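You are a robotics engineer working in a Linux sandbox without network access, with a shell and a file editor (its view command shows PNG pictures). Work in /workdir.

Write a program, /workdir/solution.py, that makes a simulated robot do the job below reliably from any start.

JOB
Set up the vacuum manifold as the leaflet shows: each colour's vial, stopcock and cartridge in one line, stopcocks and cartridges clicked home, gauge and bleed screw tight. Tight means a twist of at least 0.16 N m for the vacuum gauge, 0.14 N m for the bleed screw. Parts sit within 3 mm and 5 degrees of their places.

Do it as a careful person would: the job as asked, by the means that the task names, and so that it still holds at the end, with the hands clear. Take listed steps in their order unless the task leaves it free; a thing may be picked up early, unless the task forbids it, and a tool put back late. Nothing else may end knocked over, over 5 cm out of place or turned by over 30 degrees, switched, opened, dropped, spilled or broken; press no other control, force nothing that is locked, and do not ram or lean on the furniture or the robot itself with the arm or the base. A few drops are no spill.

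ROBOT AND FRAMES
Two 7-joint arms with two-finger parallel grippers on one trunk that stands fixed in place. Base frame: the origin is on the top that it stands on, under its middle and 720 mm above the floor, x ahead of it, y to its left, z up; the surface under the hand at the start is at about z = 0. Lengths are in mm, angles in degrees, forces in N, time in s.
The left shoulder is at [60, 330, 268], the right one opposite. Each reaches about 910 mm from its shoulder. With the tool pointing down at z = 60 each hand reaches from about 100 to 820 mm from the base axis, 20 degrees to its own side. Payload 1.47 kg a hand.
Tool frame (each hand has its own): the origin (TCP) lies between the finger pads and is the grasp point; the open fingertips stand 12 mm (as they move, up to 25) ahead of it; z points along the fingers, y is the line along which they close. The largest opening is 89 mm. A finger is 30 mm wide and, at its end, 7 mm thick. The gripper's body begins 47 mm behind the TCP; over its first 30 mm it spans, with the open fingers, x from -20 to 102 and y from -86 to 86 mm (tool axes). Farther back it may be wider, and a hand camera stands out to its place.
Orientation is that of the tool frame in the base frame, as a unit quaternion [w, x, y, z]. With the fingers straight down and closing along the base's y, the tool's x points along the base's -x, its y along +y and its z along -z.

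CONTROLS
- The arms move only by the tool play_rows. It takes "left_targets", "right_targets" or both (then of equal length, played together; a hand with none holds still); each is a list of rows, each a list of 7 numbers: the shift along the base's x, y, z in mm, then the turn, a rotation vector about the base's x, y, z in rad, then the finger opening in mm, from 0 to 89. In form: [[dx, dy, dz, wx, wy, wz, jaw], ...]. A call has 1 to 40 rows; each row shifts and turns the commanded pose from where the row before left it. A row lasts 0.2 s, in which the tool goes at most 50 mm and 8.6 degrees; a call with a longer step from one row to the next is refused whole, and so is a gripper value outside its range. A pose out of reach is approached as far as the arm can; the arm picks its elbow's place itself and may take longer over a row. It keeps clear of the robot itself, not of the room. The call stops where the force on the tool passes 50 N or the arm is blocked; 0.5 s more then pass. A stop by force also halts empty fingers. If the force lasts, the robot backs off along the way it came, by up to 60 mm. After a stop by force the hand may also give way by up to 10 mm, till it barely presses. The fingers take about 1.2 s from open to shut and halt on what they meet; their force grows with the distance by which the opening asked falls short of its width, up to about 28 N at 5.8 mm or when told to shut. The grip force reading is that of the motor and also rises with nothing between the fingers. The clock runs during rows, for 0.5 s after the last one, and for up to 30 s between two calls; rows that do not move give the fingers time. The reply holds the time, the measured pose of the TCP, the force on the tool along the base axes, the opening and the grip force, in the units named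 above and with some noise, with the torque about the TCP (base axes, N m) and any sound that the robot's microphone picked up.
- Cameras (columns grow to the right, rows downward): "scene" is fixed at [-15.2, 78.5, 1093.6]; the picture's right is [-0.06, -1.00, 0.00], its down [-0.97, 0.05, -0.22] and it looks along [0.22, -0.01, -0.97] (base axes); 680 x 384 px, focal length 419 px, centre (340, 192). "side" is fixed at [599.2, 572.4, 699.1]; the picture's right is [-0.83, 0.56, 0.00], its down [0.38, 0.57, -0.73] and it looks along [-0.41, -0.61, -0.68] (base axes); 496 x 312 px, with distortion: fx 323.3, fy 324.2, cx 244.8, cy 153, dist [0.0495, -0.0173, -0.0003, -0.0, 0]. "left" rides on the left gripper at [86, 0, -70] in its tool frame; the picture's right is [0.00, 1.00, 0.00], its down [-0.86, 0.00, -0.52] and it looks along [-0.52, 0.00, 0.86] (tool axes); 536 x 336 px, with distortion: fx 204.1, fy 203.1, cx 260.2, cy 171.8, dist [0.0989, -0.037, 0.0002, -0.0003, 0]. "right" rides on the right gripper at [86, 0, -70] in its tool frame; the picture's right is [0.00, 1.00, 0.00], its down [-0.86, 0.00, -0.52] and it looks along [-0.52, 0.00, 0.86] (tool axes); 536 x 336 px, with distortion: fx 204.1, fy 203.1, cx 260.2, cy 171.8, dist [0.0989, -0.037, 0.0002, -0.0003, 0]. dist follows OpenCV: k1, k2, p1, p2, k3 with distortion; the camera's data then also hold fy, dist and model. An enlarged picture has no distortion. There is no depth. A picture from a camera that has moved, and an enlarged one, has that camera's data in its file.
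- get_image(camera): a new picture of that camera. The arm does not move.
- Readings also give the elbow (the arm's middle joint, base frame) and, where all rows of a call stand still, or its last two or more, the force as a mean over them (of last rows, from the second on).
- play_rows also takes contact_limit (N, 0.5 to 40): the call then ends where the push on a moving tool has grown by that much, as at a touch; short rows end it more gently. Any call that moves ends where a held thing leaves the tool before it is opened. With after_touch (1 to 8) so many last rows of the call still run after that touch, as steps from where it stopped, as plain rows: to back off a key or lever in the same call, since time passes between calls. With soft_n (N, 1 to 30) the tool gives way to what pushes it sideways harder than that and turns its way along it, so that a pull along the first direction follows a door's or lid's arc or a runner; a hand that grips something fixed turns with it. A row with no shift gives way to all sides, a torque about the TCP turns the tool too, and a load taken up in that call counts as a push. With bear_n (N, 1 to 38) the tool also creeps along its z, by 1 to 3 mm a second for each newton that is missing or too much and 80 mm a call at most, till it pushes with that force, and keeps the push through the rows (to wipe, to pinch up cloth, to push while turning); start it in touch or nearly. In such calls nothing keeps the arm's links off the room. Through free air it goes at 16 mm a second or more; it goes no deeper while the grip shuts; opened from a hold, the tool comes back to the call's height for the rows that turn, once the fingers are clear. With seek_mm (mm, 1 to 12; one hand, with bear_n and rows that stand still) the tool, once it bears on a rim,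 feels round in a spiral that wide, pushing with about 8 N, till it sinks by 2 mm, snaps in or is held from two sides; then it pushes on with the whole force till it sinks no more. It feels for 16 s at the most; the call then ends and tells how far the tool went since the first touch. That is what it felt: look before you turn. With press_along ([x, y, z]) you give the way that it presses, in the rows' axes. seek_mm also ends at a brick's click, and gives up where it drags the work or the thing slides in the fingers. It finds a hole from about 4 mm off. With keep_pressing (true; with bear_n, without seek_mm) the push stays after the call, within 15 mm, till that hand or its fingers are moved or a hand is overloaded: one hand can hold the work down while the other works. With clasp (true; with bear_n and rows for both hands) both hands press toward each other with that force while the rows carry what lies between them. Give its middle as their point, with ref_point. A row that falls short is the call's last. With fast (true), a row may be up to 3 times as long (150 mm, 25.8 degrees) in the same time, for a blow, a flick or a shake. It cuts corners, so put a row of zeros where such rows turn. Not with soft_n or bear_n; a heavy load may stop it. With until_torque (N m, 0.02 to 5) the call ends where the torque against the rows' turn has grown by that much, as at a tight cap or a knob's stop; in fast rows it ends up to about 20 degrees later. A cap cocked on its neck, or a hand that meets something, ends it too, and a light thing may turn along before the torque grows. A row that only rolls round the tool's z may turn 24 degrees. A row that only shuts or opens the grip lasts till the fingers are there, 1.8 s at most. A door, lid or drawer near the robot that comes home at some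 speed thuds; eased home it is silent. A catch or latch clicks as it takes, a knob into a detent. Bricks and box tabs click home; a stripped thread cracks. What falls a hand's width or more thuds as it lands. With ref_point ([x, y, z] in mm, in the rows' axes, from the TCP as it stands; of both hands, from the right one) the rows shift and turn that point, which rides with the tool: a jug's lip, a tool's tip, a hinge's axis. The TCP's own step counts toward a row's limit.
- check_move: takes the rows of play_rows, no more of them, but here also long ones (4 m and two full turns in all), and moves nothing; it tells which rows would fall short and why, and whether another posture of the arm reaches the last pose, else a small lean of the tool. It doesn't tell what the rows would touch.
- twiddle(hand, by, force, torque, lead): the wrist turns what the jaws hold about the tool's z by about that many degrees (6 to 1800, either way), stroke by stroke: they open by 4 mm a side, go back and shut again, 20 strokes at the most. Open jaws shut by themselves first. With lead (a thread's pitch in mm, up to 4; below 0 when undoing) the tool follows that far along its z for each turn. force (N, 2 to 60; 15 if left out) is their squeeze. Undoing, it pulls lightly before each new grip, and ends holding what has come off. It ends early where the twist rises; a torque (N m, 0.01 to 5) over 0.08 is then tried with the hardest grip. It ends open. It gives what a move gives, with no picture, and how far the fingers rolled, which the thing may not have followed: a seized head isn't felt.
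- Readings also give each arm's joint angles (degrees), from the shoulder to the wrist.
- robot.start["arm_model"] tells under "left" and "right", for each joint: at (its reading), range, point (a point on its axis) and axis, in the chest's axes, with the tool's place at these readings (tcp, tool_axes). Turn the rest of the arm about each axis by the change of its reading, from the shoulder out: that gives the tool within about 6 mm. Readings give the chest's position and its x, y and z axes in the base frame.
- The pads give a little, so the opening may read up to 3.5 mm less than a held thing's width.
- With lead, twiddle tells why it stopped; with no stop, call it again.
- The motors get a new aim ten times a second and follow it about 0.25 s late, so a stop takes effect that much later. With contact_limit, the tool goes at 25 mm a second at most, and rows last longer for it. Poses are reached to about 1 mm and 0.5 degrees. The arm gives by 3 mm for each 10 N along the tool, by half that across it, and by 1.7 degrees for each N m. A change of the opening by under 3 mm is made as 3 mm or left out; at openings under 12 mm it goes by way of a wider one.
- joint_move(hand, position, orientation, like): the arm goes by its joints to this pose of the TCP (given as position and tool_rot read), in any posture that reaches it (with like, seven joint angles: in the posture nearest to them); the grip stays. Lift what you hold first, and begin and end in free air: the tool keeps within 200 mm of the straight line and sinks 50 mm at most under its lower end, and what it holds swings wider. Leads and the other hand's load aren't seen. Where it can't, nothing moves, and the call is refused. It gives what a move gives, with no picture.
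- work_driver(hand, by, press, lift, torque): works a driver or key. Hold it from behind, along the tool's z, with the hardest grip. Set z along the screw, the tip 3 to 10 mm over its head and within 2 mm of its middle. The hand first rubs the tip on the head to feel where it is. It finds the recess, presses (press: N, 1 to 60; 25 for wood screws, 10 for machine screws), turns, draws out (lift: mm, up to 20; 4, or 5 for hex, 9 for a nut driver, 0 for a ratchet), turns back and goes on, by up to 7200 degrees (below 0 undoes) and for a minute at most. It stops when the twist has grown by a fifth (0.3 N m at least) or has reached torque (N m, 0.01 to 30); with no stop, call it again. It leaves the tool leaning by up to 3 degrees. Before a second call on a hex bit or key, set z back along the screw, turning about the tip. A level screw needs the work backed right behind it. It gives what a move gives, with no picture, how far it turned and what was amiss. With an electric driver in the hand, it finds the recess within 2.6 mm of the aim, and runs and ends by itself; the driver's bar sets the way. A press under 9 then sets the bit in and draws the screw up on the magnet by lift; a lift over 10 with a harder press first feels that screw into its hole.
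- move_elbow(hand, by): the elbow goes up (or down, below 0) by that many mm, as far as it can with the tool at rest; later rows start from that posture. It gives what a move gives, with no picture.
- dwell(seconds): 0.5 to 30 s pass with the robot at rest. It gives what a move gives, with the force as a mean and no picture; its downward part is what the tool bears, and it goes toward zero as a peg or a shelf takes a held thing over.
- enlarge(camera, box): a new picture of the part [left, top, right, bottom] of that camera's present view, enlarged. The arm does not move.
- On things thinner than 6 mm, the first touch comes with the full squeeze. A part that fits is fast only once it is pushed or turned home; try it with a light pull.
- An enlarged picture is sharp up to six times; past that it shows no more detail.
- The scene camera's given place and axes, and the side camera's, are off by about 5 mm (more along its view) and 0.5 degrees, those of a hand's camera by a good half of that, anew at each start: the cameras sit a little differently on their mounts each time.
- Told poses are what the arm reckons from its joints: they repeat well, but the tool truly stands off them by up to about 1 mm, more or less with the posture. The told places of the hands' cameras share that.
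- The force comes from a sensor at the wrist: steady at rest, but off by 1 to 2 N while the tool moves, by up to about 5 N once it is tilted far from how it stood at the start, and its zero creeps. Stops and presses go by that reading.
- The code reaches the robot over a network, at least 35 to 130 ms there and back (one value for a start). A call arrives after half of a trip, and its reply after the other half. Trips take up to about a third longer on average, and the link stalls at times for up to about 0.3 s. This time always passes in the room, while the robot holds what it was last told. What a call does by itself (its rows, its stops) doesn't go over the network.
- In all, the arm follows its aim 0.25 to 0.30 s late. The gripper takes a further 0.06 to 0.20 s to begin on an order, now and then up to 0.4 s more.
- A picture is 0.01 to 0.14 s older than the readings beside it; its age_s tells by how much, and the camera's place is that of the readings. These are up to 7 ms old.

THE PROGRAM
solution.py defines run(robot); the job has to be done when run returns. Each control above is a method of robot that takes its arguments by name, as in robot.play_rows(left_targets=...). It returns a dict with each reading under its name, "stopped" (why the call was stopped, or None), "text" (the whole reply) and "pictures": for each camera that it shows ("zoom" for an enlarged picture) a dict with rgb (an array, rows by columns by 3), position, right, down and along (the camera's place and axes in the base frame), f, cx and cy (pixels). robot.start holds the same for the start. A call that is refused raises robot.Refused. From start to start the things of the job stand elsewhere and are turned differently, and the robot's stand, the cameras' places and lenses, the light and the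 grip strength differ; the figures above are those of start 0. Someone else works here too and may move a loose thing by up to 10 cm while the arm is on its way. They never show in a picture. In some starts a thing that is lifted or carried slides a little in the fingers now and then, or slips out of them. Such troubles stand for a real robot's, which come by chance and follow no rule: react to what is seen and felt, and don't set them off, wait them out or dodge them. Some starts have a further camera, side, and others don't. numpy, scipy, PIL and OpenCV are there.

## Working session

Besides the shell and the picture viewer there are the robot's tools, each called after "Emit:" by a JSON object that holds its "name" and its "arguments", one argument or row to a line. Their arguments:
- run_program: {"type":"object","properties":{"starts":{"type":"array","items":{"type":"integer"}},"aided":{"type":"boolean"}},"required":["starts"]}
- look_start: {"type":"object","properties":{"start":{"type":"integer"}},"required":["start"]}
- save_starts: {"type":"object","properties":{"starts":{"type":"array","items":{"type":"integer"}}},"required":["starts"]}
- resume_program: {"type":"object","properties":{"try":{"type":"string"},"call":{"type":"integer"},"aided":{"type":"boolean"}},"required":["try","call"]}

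Start 0 reads:
time: 0.0
left_position: [369.0, 132.0, 337.5]
left_tool_rot: [0.001, 0.001, 1.0, -0.001]
left_ft_force: [0.0, 0.0, 0.0]
left_wrist_torque: [0.0, 0.0, 0.0]
left_finger_gap: 88.8
left_gripper_force: 0.1
left_joint angles: [61.2, -24.0, -22.7, 120.3, -9.1, 82.0, -138.6]
left_elbow: [42.2, 406.0, 555.0]
right_position: [344.1, -187.4, 373.9]
right_tool_rot: [0.0, 0.0, 1.0, 0.0]
right_ft_force: [0.0, 0.0, 0.0]
right_wrist_torque: [0.0, 0.0, 0.0]
right_finger_gap: 88.8
right_gripper_force: 0.0
right_joint angles: [63.2, -34.5, -24.7, 120.5, -13.7, 91.4, -137.9]
right_elbow: [22.1, -453.0, 537.0]
chest position: [0.0, -0.1, 267.8]
chest axes: [[1.0, 0.0, 0.0], [0.0, 1.0, 0.0], [0.0, 0.0, 1.0]]
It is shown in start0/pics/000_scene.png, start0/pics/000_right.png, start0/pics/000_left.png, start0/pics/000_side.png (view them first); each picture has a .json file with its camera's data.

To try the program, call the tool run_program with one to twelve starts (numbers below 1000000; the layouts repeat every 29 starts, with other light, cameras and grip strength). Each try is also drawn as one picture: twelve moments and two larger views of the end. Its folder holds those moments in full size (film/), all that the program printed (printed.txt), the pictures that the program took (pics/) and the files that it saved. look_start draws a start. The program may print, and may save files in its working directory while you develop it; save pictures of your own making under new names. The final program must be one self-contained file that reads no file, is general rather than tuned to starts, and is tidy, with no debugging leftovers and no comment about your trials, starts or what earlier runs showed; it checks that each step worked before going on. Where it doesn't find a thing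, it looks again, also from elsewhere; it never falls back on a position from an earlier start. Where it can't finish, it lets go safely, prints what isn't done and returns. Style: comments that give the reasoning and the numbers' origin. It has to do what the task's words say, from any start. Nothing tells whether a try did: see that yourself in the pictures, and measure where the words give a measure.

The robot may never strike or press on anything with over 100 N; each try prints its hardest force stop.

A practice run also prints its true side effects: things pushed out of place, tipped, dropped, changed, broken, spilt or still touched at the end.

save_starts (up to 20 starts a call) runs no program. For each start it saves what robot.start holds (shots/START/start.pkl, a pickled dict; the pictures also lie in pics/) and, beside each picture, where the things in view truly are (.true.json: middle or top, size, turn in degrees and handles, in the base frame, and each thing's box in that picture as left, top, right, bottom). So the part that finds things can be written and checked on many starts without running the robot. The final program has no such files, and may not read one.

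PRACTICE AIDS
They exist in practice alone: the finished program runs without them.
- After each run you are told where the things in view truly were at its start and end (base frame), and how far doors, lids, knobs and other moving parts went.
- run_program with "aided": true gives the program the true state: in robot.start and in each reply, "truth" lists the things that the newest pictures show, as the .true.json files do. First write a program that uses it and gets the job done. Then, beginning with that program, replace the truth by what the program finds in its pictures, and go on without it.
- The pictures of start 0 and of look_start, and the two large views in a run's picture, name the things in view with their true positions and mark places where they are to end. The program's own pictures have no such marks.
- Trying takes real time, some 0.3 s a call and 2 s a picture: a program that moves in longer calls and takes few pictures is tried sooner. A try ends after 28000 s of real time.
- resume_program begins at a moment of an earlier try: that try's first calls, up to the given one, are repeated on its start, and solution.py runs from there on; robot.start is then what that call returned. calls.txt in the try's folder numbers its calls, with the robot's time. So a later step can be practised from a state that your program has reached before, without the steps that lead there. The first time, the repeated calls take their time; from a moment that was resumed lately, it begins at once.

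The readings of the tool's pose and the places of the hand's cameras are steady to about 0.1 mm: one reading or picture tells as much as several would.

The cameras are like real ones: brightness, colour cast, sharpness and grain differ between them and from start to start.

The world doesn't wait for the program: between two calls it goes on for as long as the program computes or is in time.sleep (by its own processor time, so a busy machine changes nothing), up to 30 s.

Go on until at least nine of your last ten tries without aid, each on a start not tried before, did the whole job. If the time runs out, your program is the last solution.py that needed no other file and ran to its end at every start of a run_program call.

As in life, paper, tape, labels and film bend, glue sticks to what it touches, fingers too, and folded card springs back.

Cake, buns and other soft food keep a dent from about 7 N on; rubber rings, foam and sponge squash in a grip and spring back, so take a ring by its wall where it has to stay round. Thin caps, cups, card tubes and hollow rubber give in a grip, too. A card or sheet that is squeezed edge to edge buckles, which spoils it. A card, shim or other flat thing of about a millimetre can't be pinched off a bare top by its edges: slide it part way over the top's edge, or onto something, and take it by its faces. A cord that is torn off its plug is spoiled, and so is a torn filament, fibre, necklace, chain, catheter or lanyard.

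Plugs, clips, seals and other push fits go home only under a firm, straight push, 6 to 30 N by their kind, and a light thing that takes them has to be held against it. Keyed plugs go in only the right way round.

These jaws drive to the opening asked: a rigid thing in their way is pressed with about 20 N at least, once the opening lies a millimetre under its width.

```bash
cd /workdir; ls -laR . | head -60; nproc; free -g; python3 -c "import cv2, numpy, scipy; print(cv2.__version__, numpy.__version__, scipy.__version__)"
```

```text
.:
total 16
drwxr-xr-x  4 agent agent 4096 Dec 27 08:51 .
drwxr-xr-x 22 root  root  4096 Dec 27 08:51 ..
drwxr-xr-x  2 agent agent 4096 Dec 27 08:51 pics
drwxr-xr-x  3 agent agent 4096 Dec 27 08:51 start0

./pics:
total 8
drwxr-xr-x 2 agent agent 4096 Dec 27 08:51 .
drwxr-xr-x 4 agent agent 4096 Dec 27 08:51 ..

./start0:
total 12
drwxr-xr-x 3 agent agent 4096 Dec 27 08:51 .
drwxr-xr-x 4 agent agent 4096 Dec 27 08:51 ..
drwxr-xr-x 2 agent agent 4096 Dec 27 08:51 pics

./start0/pics:
total 1116
drwxr-xr-x 2 agent agent   4096 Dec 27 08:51 .
drwxr-xr-x 3 agent agent   4096 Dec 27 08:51 ..
-rw-r--r-- 1 agent agent    272 Jan  1  1970 000_left.json
-rw-r--r-- 1 agent agent 247969 Jan  1  1970 000_left.png
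-rw-r--r-- 1 agent agent    270 Jan  1  1970 000_right.json
-rw-r--r-- 1 agent agent 255215 Jan  1  1970 000_right.png
-rw-r--r-- 1 agent agent    196 Jan  1  1970 000_scene.json
-rw-r--r-- 1 agent agent 371661 Jan  1  1970 000_scene.png
-rw-r--r-- 1 agent agent    269 Jan  1  1970 000_side.json
-rw-r--r-- 1 agent agent 234916 Jan  1  1970 000_side.png
2
               total        used        free      shared  buff/cache   available
Mem:               3           0           3           0           0           3
Swap:              0           0           0
4.12.0 2.3.5 1.16.1
```

View /workdir/start0/pics/000_scene.png

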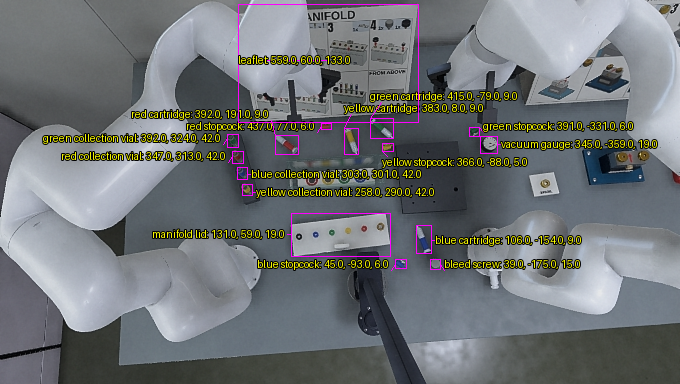

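View /workdir/start0/pics/000_right.png

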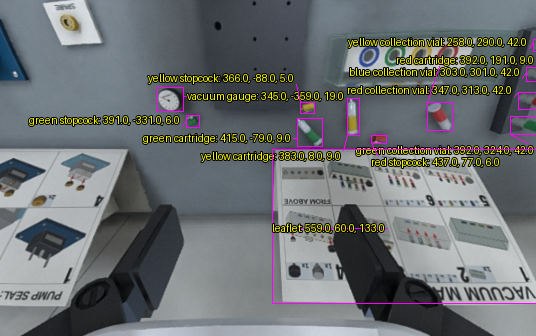

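View /workdir/start0/pics/000_left.png

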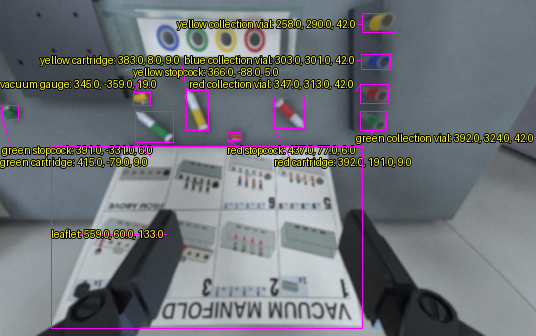

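View /workdir/start0/pics/000_side.png

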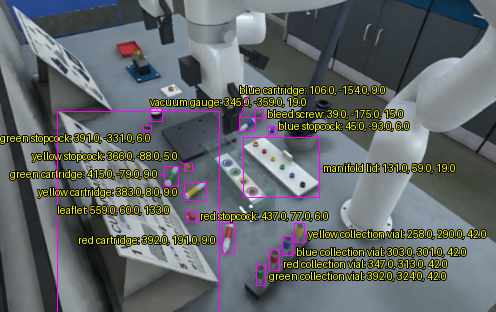

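Emit:
{"name": "save_starts", "arguments": {
  "starts": [0,1,2,3,4,5,6,7,8,9,10,11,12,13,14,15,16,17,18,19]
}}

```text
shots/0: start.pkl, pics/000_scene.true.json, pics/000_right.true.json, pics/000_left.true.json, pics/000_side.true.json
shots/1: start.pkl, pics/000_scene.true.json, pics/000_right.true.json, pics/000_left.true.json, pics/000_side.true.json
shots/2: start.pkl, pics/000_scene.true.json, pics/000_right.true.json, pics/000_left.true.json, pics/000_side.true.json
shots/3: start.pkl, pics/000_scene.true.json, pics/000_right.true.json, pics/000_left.true.json, pics/000_side.true.json
shots/4: start.pkl, pics/000_scene.true.json, pics/000_right.true.json, pics/000_left.true.json, pics/000_side.true.json
shots/5: start.pkl, pics/000_scene.true.json, pics/000_right.true.json, pics/000_left.true.json, pics/000_side.true.json
shots/6: start.pkl, pics/000_scene.true.json, pics/000_right.true.json, pics/000_left.true.json, pics/000_side.true.json
shots/7: start.pkl, pics/000_scene.true.json, pics/000_right.true.json, pics/000_left.true.json, pics/000_side.true.json
shots/8: start.pkl, pics/000_scene.true.json, pics/000_right.true.json, pics/000_left.true.json, pics/000_side.true.json
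shots/9: start.pkl, pics/000_scene.true.json, pics/000_right.true.json, pics/000_left.true.json, pics/000_side.true.json
shots/10: start.pkl, pics/000_scene.true.json, pics/000_right.true.json, pics/000_left.true.json, pics/000_side.true.json
shots/11: start.pkl, pics/000_scene.true.json, pics/000_right.true.json, pics/000_left.true.json, pics/000_side.true.json
shots/12: start.pkl, pics/000_scene.true.json, pics/000_right.true.json, pics/000_left.true.json, pics/000_side.true.json
shots/13: start.pkl, pics/000_scene.true.json, pics/000_right.true.json, pics/000_left.true.json, pics/000_side.true.json
shots/14: start.pkl, pics/000_scene.true.json, pics/000_right.true.json, pics/000_left.true.json, pics/000_side.true.json
shots/15: start.pkl, pics/000_scene.true.json, pics/000_right.true.json, pics/000_left.true.json, pics/000_side.true.json
shots/16: start.pkl, pics/000_scene.true.json, pics/000_right.true.json, pics/000_left.true.json, pics/000_side.true.json
shots/17: start.pkl, pics/000_scene.true.json, pics/000_right.true.json, pics/000_left.true.json, pics/000_side.true.json
shots/18: start.pkl, pics/000_scene.true.json, pics/000_right.true.json, pics/000_left.true.json, pics/000_side.true.json
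shots/19: start.pkl, pics/000_scene.true.json, pics/000_right.true.json, pics/000_left.true.json, pics/000_side.true.json
```

```bash
cd /workdir; cat start0/pics/*.json; ls -R shots | head -40
```

```text
{"position": [282.1, 132.0, 407.9], "right": [0.0022, 1.0, -0.0026], "down": [0.8551, -0.0005, 0.5184], "along": [0.5184, -0.0034, -0.8551], "f": 204.1, "cx": 260.2, "cy": 171.8, "fy": 203.1, "dist": [0.0989, -0.037, 0.0002, -0.0003, 0], "model": "radial", "age_s": 0.017}{"position": [257.1, -186.8, 443.4], "right": [0.0007, 1.0, -0.0], "down": [0.8554, -0.0006, 0.5179], "along": [0.5179, -0.0004, -0.8554], "f": 204.1, "cx": 260.2, "cy": 171.8, "fy": 203.1, "dist": [0.0989, -0.037, 0.0002, -0.0003, 0], "model": "radial", "age_s": 0.041}{"position": [-15.2, 78.5, 1093.6], "right": [-0.0563, -0.9984, 0.0], "down": [-0.9729, 0.0549, -0.2245], "along": [0.2241, -0.0126, -0.9745], "f": 419.1, "cx": 340.0, "cy": 192.0, "age_s": 0.024}{"position": [599.2, 572.4, 699.1], "right": [-0.8314, 0.5556, 0.0], "down": [0.3783, 0.566, -0.7325], "along": [-0.407, -0.609, -0.6808], "f": 323.3, "cx": 244.8, "cy": 153.0, "fy": 324.2, "dist": [0.0495, -0.0173, -0.0003, -0.0, 0], "model": "radial", "age_s": 0.034}shots:
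0
1
10
11
12
13
14
15
16
17
18
19
2
3
4
5
6
7
8
9

shots/0:
pics
start.pkl

shots/0/pics:
000_left.json
000_left.png
000_left.true.json
000_right.json
000_right.png
000_right.true.json
000_scene.json
000_scene.png
000_scene.true.json
000_side.json
000_side.png
000_side.true.json
```

Emit:
{"name": "save_starts", "arguments": {
  "starts": [20,21,22,23,24,25,26,27,28]
}}

```text
shots/20: start.pkl, pics/000_scene.true.json, pics/000_right.true.json, pics/000_left.true.json, pics/000_side.true.json
shots/21: start.pkl, pics/000_scene.true.json, pics/000_right.true.json, pics/000_left.true.json, pics/000_side.true.json
shots/22: start.pkl, pics/000_scene.true.json, pics/000_right.true.json, pics/000_left.true.json, pics/000_side.true.json
shots/23: start.pkl, pics/000_scene.true.json, pics/000_right.true.json, pics/000_left.true.json, pics/000_side.true.json
shots/24: start.pkl, pics/000_scene.true.json, pics/000_right.true.json, pics/000_left.true.json, pics/000_side.true.json
shots/25: start.pkl, pics/000_scene.true.json, pics/000_right.true.json, pics/000_left.true.json, pics/000_side.true.json
shots/26: start.pkl, pics/000_scene.true.json, pics/000_right.true.json, pics/000_left.true.json, pics/000_side.true.json
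shots/27: start.pkl, pics/000_scene.true.json, pics/000_right.true.json, pics/000_left.true.json, pics/000_side.true.json
shots/28: start.pkl, pics/000_scene.true.json, pics/000_right.true.json, pics/000_left.true.json, pics/000_side.true.json
```

```bash
cd /workdir; cat shots/0/pics/000_scene.true.json; echo; python3 -c "
import pickle
d=pickle.load(open('shots/0/start.pkl','rb'))
for k,v in d.items():
    if k=='pictures':
        for c,p in v.items(): print(c,{a:(b if a!='rgb' else b.shape) for a,b in p.items()})
    else: print(k,repr(v))
"
```

```text
{"time_s": 0.0, "things": [{"name": "manifold lid", "centre": [131.0, 59.0, 19.0], "size": [250.0, 82.0, 38.0], "yaw": 93.0, "tilt": 0, "foot_top_z": [0.0, 38.0], "box": [291, 213, 390, 256]}, {"name": "red collection vial", "centre": [347.0, 313.0, 42.0], "size": [16.0, 16.0, 74.0], "yaw": -76.0, "tilt": 0, "foot_top_z": [5.0, 79.0], "box": [232, 151, 243, 163]}, {"name": "yellow collection vial", "centre": [258.0, 290.0, 42.0], "size": [16.0, 16.0, 74.0], "yaw": -76.0, "tilt": 0, "foot_top_z": [5.0, 79.0], "box": [242, 184, 252, 195]}, {"name": "green collection vial", "centre": [392.0, 324.0, 42.0], "size": [16.0, 16.0, 74.0], "yaw": -76.0, "tilt": 0, "foot_top_z": [5.0, 79.0], "box": [227, 134, 238, 147]}, {"name": "blue collection vial", "centre": [303.0, 301.0, 42.0], "size": [16.0, 16.0, 74.0], "yaw": -76.0, "tilt": 0, "foot_top_z": [5.0, 79.0], "box": [237, 167, 247, 179]}, {"name": "vacuum gauge", "centre": [345.0, -359.0, 19.0], "size": [40.0, 40.0, 37.0], "yaw": -73.0, "tilt": 0, "foot_top_z": [0.0, 37.0], "box": [480, 136, 497, 153]}, {"name": "bleed screw", "centre": [39.0, -175.0, 15.0], "size": [25.0, 25.0, 30.0], "yaw": -120.0, "tilt": 0, "foot_top_z": [0.0, 30.0], "box": [430, 259, 440, 269]}, {"name":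 "red stopcock", "centre": [437.0, 77.0, 6.0], "size": [13.0, 18.0, 28.0], "yaw": -179.0, "tilt": 90, "foot_top_z": [-3.0, 14.0], "box": [321, 123, 331, 129]}, {"name": "yellow stopcock", "centre": [366.0, -88.0, 5.0], "size": [13.0, 18.0, 28.0], "yaw": -163.0, "tilt": 90, "foot_top_z": [-4.0, 15.0], "box": [382, 143, 393, 151]}, {"name": "green stopcock", "centre": [391.0, -331.0, 6.0], "size": [13.0, 18.0, 28.0], "yaw": 29.0, "tilt": 90, "foot_top_z": [-3.0, 14.0], "box": [469, 127, 479, 136]}, {"name": "blue stopcock", "centre": [45.0, -93.0, 6.0], "size": [13.0, 18.0, 28.0], "yaw": 142.0, "tilt": 90, "foot_top_z": [-3.0, 14.0], "box": [395, 259, 406, 268]}, {"name": "red cartridge", "centre": [392.0, 191.0, 9.0], "size": [21.0, 21.0, 73.0], "yaw": 47.0, "tilt": 87, "foot_top_z": [-3.0, 21.0], "box": [275, 135, 298, 154]}, {"name": "yellow cartridge", "centre": [383.0, 8.0, 9.0], "size": [21.0, 21.0, 73.0], "yaw": -164.0, "tilt": 87, "foot_top_z": [-3.0, 21.0], "box": [344, 128, 358, 154]}, {"name": "green cartridge", "centre": [415.0, -79.0, 9.0], "size": [21.0, 21.0, 73.0], "yaw": -135.0, "tilt": 87, "foot_top_z": [-3.0, 21.0], "box": [370, 118, 393, 138]}, {"name": "blue cartridge", "centre": [106.0, -154.0, 9.0], "size": [21.0, 21.0, 73.0], "yaw": 15.0, "tilt": 87, "foot_top_z": [-3.0, 21.0], "box": [416, 225, 431, 253]}, {"name": "leaflet", "centre": [559.0, 60.0, 133.0], "size": [420.0, 193.0, 265.0], "yaw": -90.0, "tilt": 0, "foot_top_z": [0.0, 265.0], "box": [238, 4, 418, 122]}]}
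stopped None
text 'time: 0.0\nleft_position: [369.0, 132.0, 337.5]\nleft_tool_rot: [0.001, 0.001, 1.0, -0.001]\nleft_ft_force: [0.0, 0.0, 0.0]\nleft_wrist_torque: [0.0, 0.0, 0.0]\nleft_finger_gap: 88.8\nleft_gripper_force: 0.1\nleft_joint angles: [61.2, -24.0, -22.7, 120.3, -9.1, 82.0, -138.6]\nleft_elbow: [42.2, 406.0, 555.0]\nright_position: [344.1, -187.4, 373.9]\nright_tool_rot: [0.0, 0.0, 1.0, 0.0]\nright_ft_force: [0.0, 0.0, 0.0]\nright_wrist_torque: [0.0, 0.0, 0.0]\nright_finger_gap: 88.8\nright_gripper_force: 0.0\nright_joint angles: [63.2, -34.5, -24.7, 120.5, -13.7, 91.4, -137.9]\nright_elbow: [22.1, -453.0, 537.0]\nchest position: [0.0, -0.1, 267.8]\nchest axes: [[1.0, 0.0, 0.0], [0.0, 1.0, 0.0], [0.0, 0.0, 1.0]]'
time 0.0
left_position [369.0, 132.0, 337.5]
left_tool_rot [0.001, 0.001, 1.0, -0.001]
left_ft_force [0.0, 0.0, 0.0]
left_wrist_torque [0.0, 0.0, 0.0]
left_finger_gap 88.8
left_gripper_force 0.1
left_joint angles [61.2, -24.0, -22.7, 120.3, -9.1, 82.0, -138.6]
left_elbow [42.2, 406.0, 555.0]
right_position [344.1, -187.4, 373.9]
right_tool_rot [0.0, 0.0, 1.0, 0.0]
right_ft_force [0.0, 0.0, 0.0]
right_wrist_torque [0.0, 0.0, 0.0]
right_finger_gap 88.8
right_gripper_force 0.0
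right_joint angles [63.2, -34.5, -24.7, 120.5, -13.7, 91.4, -137.9]
right_elbow [22.1, -453.0, 537.0]
chest position [0.0, -0.1, 267.8]
chest axes [[1.0, 0.0, 0.0], [0.0, 1.0, 0.0], [0.0, 0.0, 1.0]]
scene {'position': array([ -15.2,   78.5, 1093.6]), 'right': array([-0.0563, -0.9984,  0.    ]), 'down': array([-0.9729,  0.0549, -0.2245]), 'along': array([ 0.2241, -0.0126, -0.9745]), 'f': 419.1, 'cx': 340.0, 'cy': 192.0, 'age_s': 0.024, 'rgb': (384, 680, 3)}
right {'position': array([ 257.1, -186.8,  443.4]), 'right': array([ 7.e-04,  1.e+00, -0.e+00]), 'down': array([ 8.554e-01, -6.000e-04,  5.179e-01]), 'along': array([ 5.179e-01, -4.000e-04, -8.554e-01]), 'f': 204.1, 'cx': 260.2, 'cy': 171.8, 'fy': 203.1, 'dist': array([ 0.0989, -0.037 ,  0.0002, -0.0003,  0.    ]), 'model': 'radial', 'age_s': 0.041, 'rgb': (336, 536, 3)}
left {'position': array([282.1, 132. , 407.9]), 'right': array([ 0.0022,  1.    , -0.0026]), 'down': array([ 8.551e-01, -5.000e-04,  5.184e-01]), 'along': array([ 0.5184, -0.0034, -0.8551]), 'f': 204.1, 'cx': 260.2, 'cy': 171.8, 'fy': 203.1, 'dist': array([ 0.0989, -0.037 ,  0.0002, -0.0003,  0.    ]), 'model': 'radial', 'age_s': 0.017, 'rgb': (336, 536, 3)}
side {'position': array([599.2, 572.4, 699.1]), 'right': array([-0.8314,  0.5556,  0.    ]), 'down': array([ 0.3783,  0.566 , -0.7325]), 'along': array([-0.407 , -0.609 , -0.6808]), 'f': 323.3, 'cx': 244.8, 'cy': 153.0, 'fy': 324.2, 'dist': array([ 0.0495, -0.0173, -0.0003, -0.    ,  0.    ]), 'model': 'radial', 'age_s': 0.034, 'rgb': (312, 496, 3)}
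arm_model {'left': {'at': [61.19, -24.03, -22.71, 120.33, -9.08, 81.98, -138.55], 'range': [[-175.0, 175.0], [-116.0, 118.0], [-175.0, 175.0], [-3.0, 181.0], [-175.0, 175.0], [-95.0, 178.0], [-175.0, 175.0]], 'point': [[60.0, 330.0, 0.0], [60.0, 330.0, 0.0], [2.5, 434.6, 267.6], [41.6, 405.6, 287.4], [311.5, 182.9, 316.3], [311.5, 182.9, 316.3], [368.6, 132.3, 219.5]], 'axis': [[0.0, 0.0, -1.0], [0.8762, 0.4819, 0.0], [0.1963, -0.3569, -0.9133], [0.6384, 0.7535, -0.1572], [-0.7415, 0.6568, 0.1369], [0.663, 0.7487, -0.0009], [-0.0014, 0.0024, 1.0]], 'slides': [False, False, False, False, False, False, False], 'tcp': [368.8, 131.9, 69.7], 'tool_axes': [[-1.0, 0.0013, -0.0014], [0.0014, 1.0, -0.0024], [0.0014, -0.0024, -1.0]]}, 'right': {'at': [63.2, -34.5, -24.7, 120.46, -13.7, 91.44, -137.92], 'range': [[-175.0, 175.0], [-116.0, 118.0], [-175.0, 175.0], [-3.0, 181.0], [-175.0, 175.0], [-95.0, 178.0], [-175.0, 175.0]], 'point': [[60.0, -330.0, 0.0], [60.0, -330.0, 0.0], [-14.8, -478.1, 241.5], [22.5, -453.0, 268.5], [287.4, -238.4, 352.7], [287.4, -238.4, 352.7], [343.9, -187.4, 255.7]], 'axis': [[0.0, 0.0, 1.0], [-0.8926, 0.4508, 0.0], [-0.2554, -0.5056, 0.8241], [-0.6557, 0.717, 0.2367], [0.7419, 0.67, 0.0259], [-0.6702, 0.7422, -0.0001], [0.0006, 0.0004, -1.0]], 'slides': [False, False, False, False, False, False, False], 'tcp': [344.0, -187.4, 105.9], 'tool_axes': [[-1.0, 0.0, -0.0006], [0.0, 1.0, 0.0004], [0.0006, 0.0004, -1.0]]}}
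```

```bash
cd /workdir; mkdir -p dev view; cat > dev/mont.py <<'EOF'
import sys, cv2, numpy as np
def mont(files, out, cols=2, scale=1.0, labels=True):
    ims=[]
    for f in files:
        im=cv2.imread(f) if isinstance(f,str) else f
        if scale!=1: im=cv2.resize(im,None,fx=scale,fy=scale,interpolation=cv2.INTER_CUBIC if scale>1 else cv2.INTER_AREA)
        im=im.copy()
        if labels and isinstance(f,str): cv2.putText(im,'/'.join(f.split('/')[-3:]).replace('pics/','').replace('.png',''),(3,12),0,0.4,(0,255,255),1)
        ims.append(im)
    h=max(i.shape[0] for i in ims); w=max(i.shape[1] for i in ims)
    rows=(len(ims)+cols-1)//cols
    M=np.zeros((rows*h,cols*w,3),np.uint8)
    for k,i in enumerate(ims):
        M[(k//cols)*h:(k//cols)*h+i.shape[0],(k%cols)*w:(k%cols)*w+i.shape[1]]=i
    cv2.imwrite(out,M)
if __name__=='__main__':
    mont(sys.argv[4:],sys.argv[1],int(sys.argv[2]),float(sys.argv[3]))
EOF
python3 dev/mont.py view/a.png 3 1 $(for i in 0 1 2 3 4 5 6 7 8 9 10 11; do echo shots/$i/pics/000_scene.png; done)
cat > solution.py <<'EOF'
import numpy as np
def run(robot):
    robot.play_rows(left_targets=[[-10,30,10,0,0,0,89]]*8, right_targets=[[-10,-30,10,0,0,0,89]]*8)
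    robot.get_image(camera="scene")
    robot.enlarge(camera="scene", box=[230,0,430,130])
    robot.enlarge(camera="scene", box=[280,140,400,210])
    robot.enlarge(camera="scene", box=[280,200,400,270])
    r=robot.play_rows(left_targets=[[10,-37,-10,0,0,0,89]]*8)
    print(r['text']); print(r.keys(), r['pictures'].keys())
    r=robot.enlarge(camera="left", box=[60,130,400,336])
    print(r['text']); print(r.keys(), {k:v for k,v in r['pictures']['zoom'].items() if k!='rgb'}, r['pictures']['zoom']['rgb'].shape)
    robot.enlarge(camera="left", box=[110,135,260,235])
    robot.enlarge(camera="left", box=[240,135,390,235])
    robot.enlarge(camera="left", box=[100,200,260,310])
    robot.enlarge(camera="left", box=[240,200,400,310])
    print(dir(robot))
EOF
```

```text
(no output)
```

View /workdir/view/a.png

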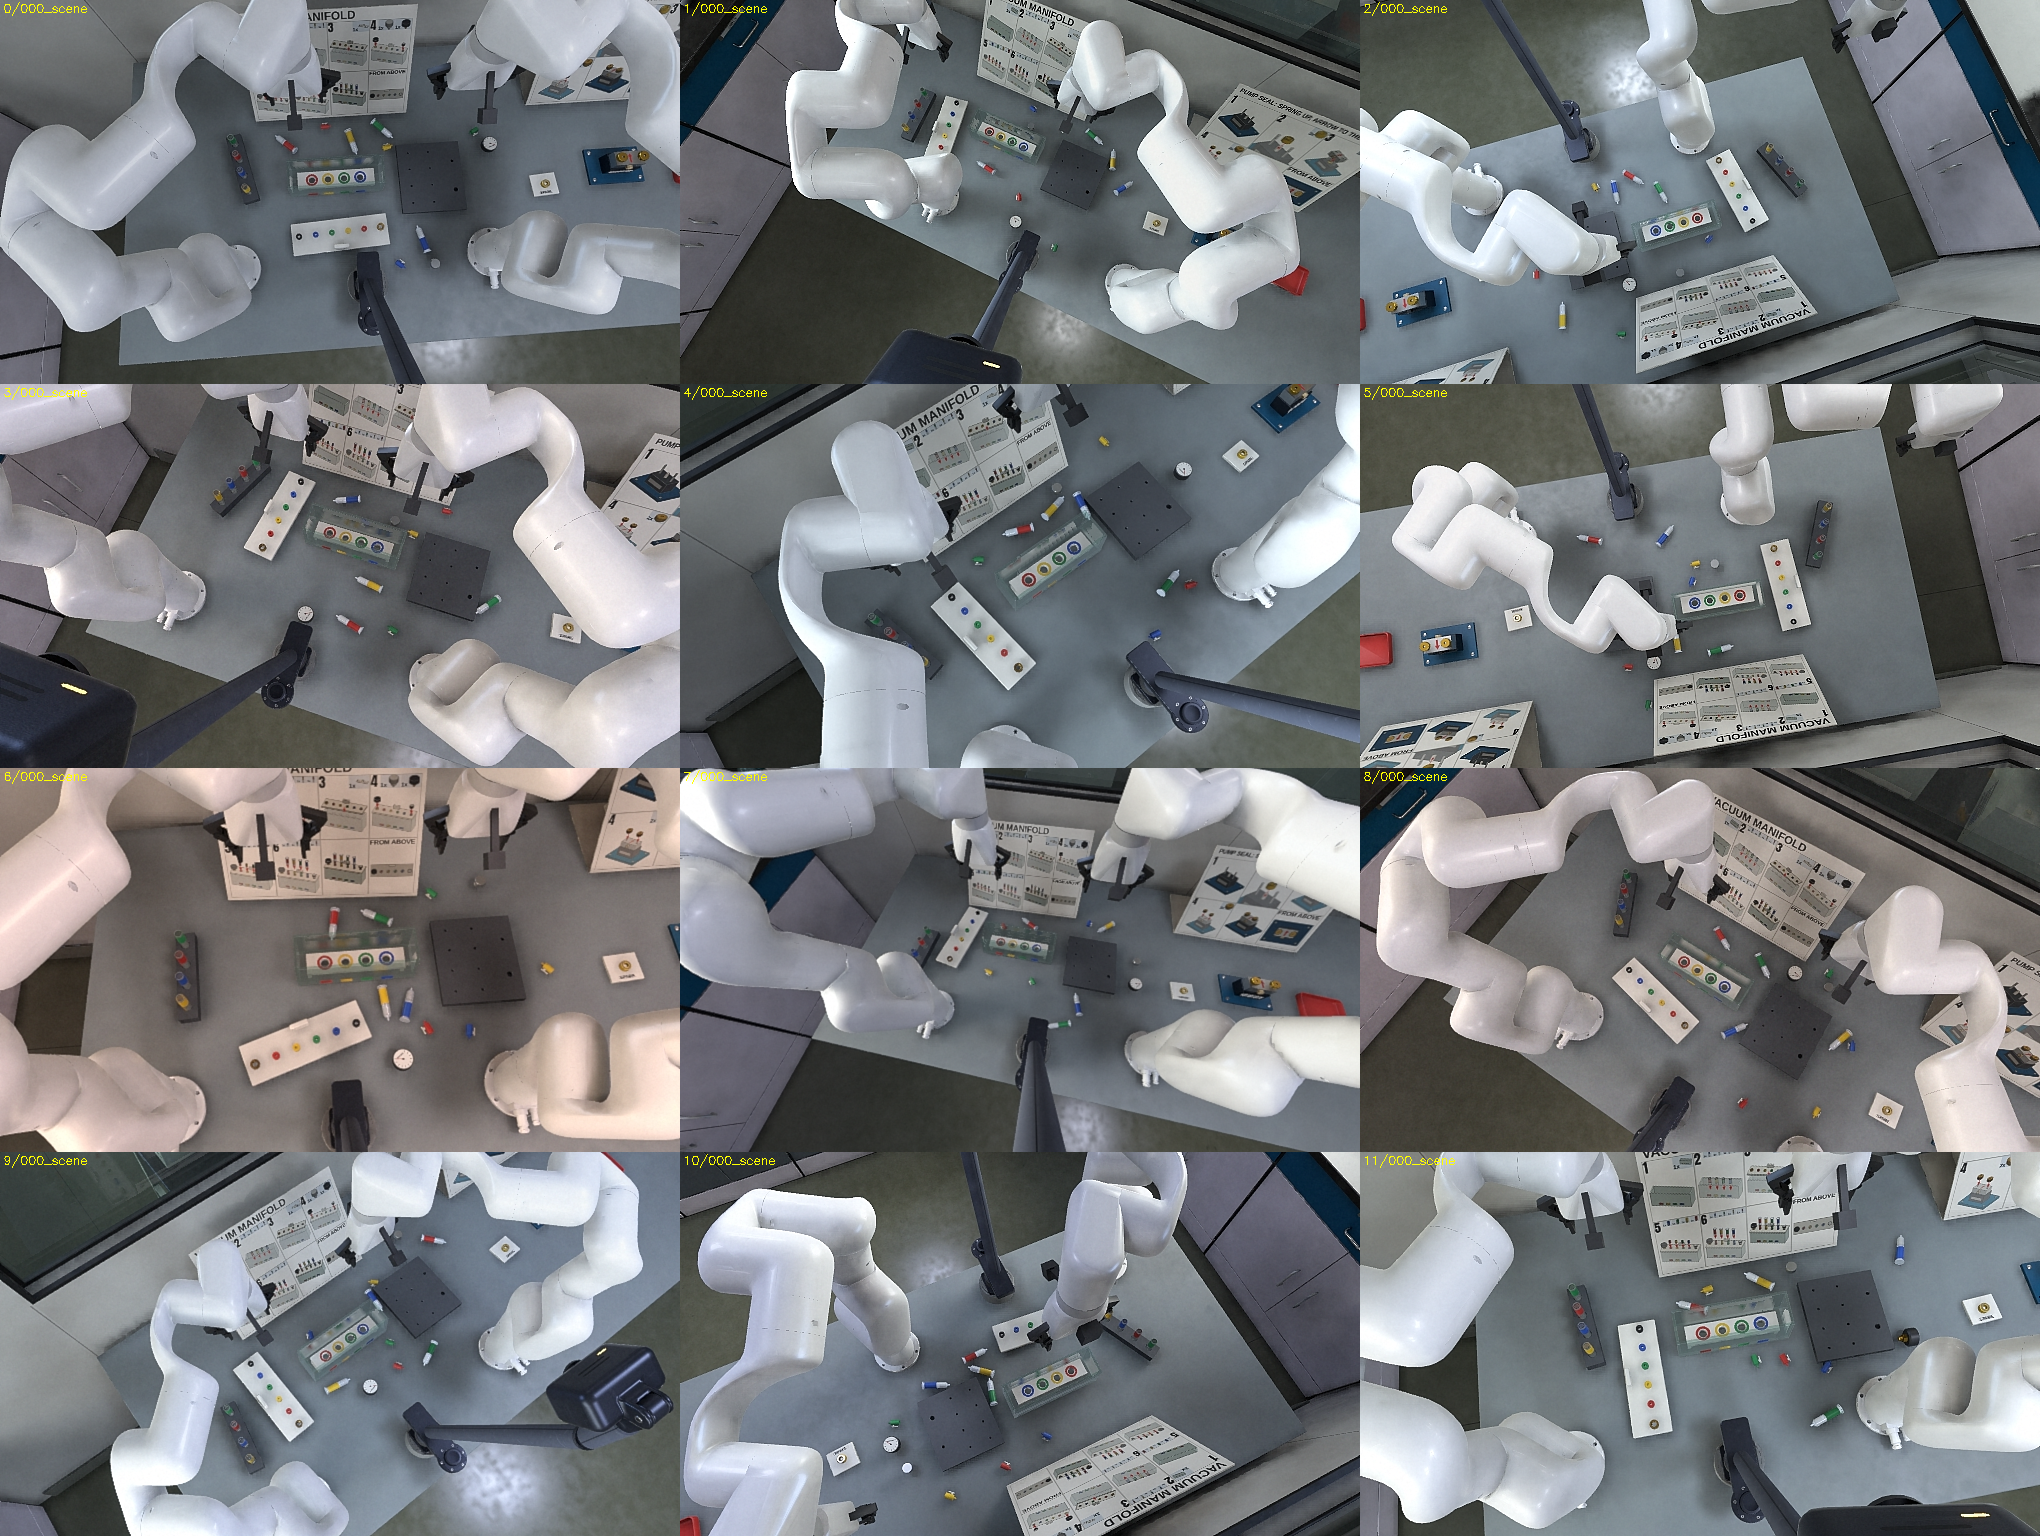

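Emit:
{"name": "run_program", "arguments": {
  "starts": [0]
}}

```text
start 0: the program ran to its end; ended at 6 s after 11 calls; force stops 0; side effects: none; picture: runs/003_start0/film.png
truly, at the start (base frame, mm): manifold lid middle [131.0, 59.0, 19.0], turned 93.0 degrees; red collection vial middle [347.0, 313.0, 42.0], turned -76.0 degrees; yellow collection vial middle [258.0, 290.0, 42.0], turned -76.0 degrees; green collection vial middle [392.0, 324.0, 42.0], turned -76.0 degrees; blue collection vial middle [303.0, 301.0, 42.0], turned -76.0 degrees; vacuum gauge middle [345.0, -359.0, 19.0], turned -73.0 degrees; bleed screw middle [39.0, -175.0, 15.0], turned -120.0 degrees; red stopcock middle [437.0, 77.0, 6.0], turned -179.0 degrees; yellow stopcock middle [366.0, -88.0, 5.0], turned -163.0 degrees; green stopcock middle [391.0, -331.0, 6.0], turned 29.0 degrees; blue stopcock middle [45.0, -93.0, 6.0], turned 142.0 degrees; red cartridge middle [392.0, 191.0, 9.0], turned 47.0 degrees; yellow cartridge middle [383.0, 8.0, 9.0], turned -164.0 degrees; green cartridge middle [415.0, -79.0, 9.0], turned -135.0 degrees; blue cartridge middle [106.0, -154.0, 9.0], turned 15.0 degrees; leaflet middle [559.0, 60.0, 133.0], turned -90.0 degrees
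truly, at the end (base frame, mm): manifold lid middle [131.0, 59.0, 19.0], turned 93.0 degrees; red collection vial middle [347.0, 313.0, 42.0], turned -76.0 degrees; yellow collection vial middle [258.0, 290.0, 42.0], turned -76.0 degrees; green collection vial middle [392.0, 324.0, 42.0], turned -76.0 degrees; blue collection vial middle [303.0, 301.0, 42.0], turned -76.0 degrees; vacuum gauge middle [345.0, -359.0, 19.0], turned -73.0 degrees; bleed screw middle [39.0, -175.0, 15.0], turned -120.0 degrees; red stopcock middle [437.0, 77.0, 6.0], turned -179.0 degrees; yellow stopcock middle [366.0, -88.0, 5.0], turned -163.0 degrees; green stopcock middle [391.0, -331.0, 6.0], turned 29.0 degrees; blue stopcock middle [45.0, -93.0, 6.0], turned 142.0 degrees; red cartridge middle [392.0, 191.0, 9.0], turned 47.0 degrees; yellow cartridge middle [383.0, 8.0, 9.0], turned -164.0 degrees; green cartridge middle [415.0, -79.0, 9.0], turned -135.0 degrees; blue cartridge middle [106.0, -154.0, 9.0], turned 15.0 degrees; leaflet middle [559.0, 60.0, 133.0], turned -90.0 degrees
time: 5.0
left_position: [369.0, 75.2, 337.4]
left_tool_rot: [0.0, 0.001, 1.0, 0.001]
left_ft_force: [0.0, 0.0, 0.2]
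left_wrist_torque: [-0.01, -0.01, 0.01]
left_finger_gap: 88.8
left_gripper_force: 0.0
left_joint angles: [61.1, -16.1, -18.4, 114.7, -5.1, 80.7, -135.9]
left_elbow: [57.9, 367.0, 563.0]
right_position: [263.7, -427.5, 453.5]
right_tool_rot: [0.0, 0.0, 1.0, 0.0]
right_ft_force: [0.3, -0.2, -0.4]
right_wrist_torque: [0.03, 0.05, -0.01]
right_finger_gap: 88.8
right_gripper_force: 0.1
right_joint angles: [52.7, -58.1, -27.2, 110.5, -27.1, 121.5, -157.4]
right_elbow: [-56.2, -522.9, 462.8]
left joints allow a turn about the tool's z of: [40.0, -320.0]
chest position: [0.0, -0.1, 267.8]
chest axes: [[1.0, 0.0, 0.0], [0.0, 1.0, 0.0], [0.0, 0.0, 1.0]]
dict_keys(['stopped', 'text', 'time', 'left_position', 'left_tool_rot', 'left_ft_force', 'left_wrist_torque', 'left_finger_gap', 'left_gripper_force', 'left_joint angles', 'left_elbow', 'right_position', 'right_tool_rot', 'right_ft_force', 'right_wrist_torque', 'right_finger_gap', 'right_gripper_force', 'right_joint angles', 'right_elbow', "left joints allow a turn about the tool's z of", 'chest position', 'chest axes', 'pictures']) dict_keys([])
1.66 times; it has an f, cx and cy of its own
dict_keys(['stopped', 'text', '1.66 times; it has an f, cx and cy of its own', 'pictures']) {'position': array([282.5,  75.3, 407.6]), 'right': array([ 2.1e-03,  1.0e+00, -4.0e-04]), 'down': array([ 0.8556, -0.0017,  0.5176]), 'along': array([ 0.5176, -0.0013, -0.8556]), 'f': 338.0, 'cx': 312.9, 'cy': 69.9, 'age_s': 0.043} (332, 536, 3)
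['Refused', '__class__', '__delattr__', '__dict__', '__dir__', '__doc__', '__eq__', '__firstlineno__', '__format__', '__ge__', '__getattr__', '__getattribute__', '__getstate__', '__gt__', '__hash__', '__init__', '__init_subclass__', '__le__', '__lt__', '__module__', '__ne__', '__new__', '__reduce__', '__reduce_ex__', '__repr__', '__setattr__', '__sizeof__', '__static_attributes__', '__str__', '__subclasshook__', '__weakref__', '_answer', '_n', 'start']
```

```bash
cd /workdir; ls -R runs/003_start0; cat runs/003_start0/calls.txt; python3 dev/mont.py view/a.png 3 1 runs/003_start0/pics/*zoom.png
```

```text
runs/003_start0:
calls.txt
film
film.png
pics
printed.txt
solution.py

runs/003_start0/film:
00_0s.png
01_0s.png
02_0s.png
03_2s.png
04_2s.png
05_2s.png
06_2s.png
07_2s.png
08_2s.png
09_6s.png
10_6s.png
11_6s.png

runs/003_start0/pics:
000_left.json
000_left.png
000_right.json
000_right.png
000_scene.json
000_scene.png
000_side.json
000_side.png
002_scene.json
002_scene.png
003_zoom.json
003_zoom.png
004_zoom.json
004_zoom.png
005_zoom.json
005_zoom.png
007_zoom.json
007_zoom.png
008_zoom.json
008_zoom.png
009_zoom.json
009_zoom.png
010_zoom.json
010_zoom.png
011_zoom.json
011_zoom.png
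1 2.4 s play_rows
2 2.5 s get_image
3 2.6 s enlarge
4 2.7 s enlarge
5 2.8 s enlarge
6 5.0 s play_rows
7 5.2 s enlarge
8 5.2 s enlarge
9 5.3 s enlarge
10 5.5 s enlarge
11 5.6 s enlarge
```

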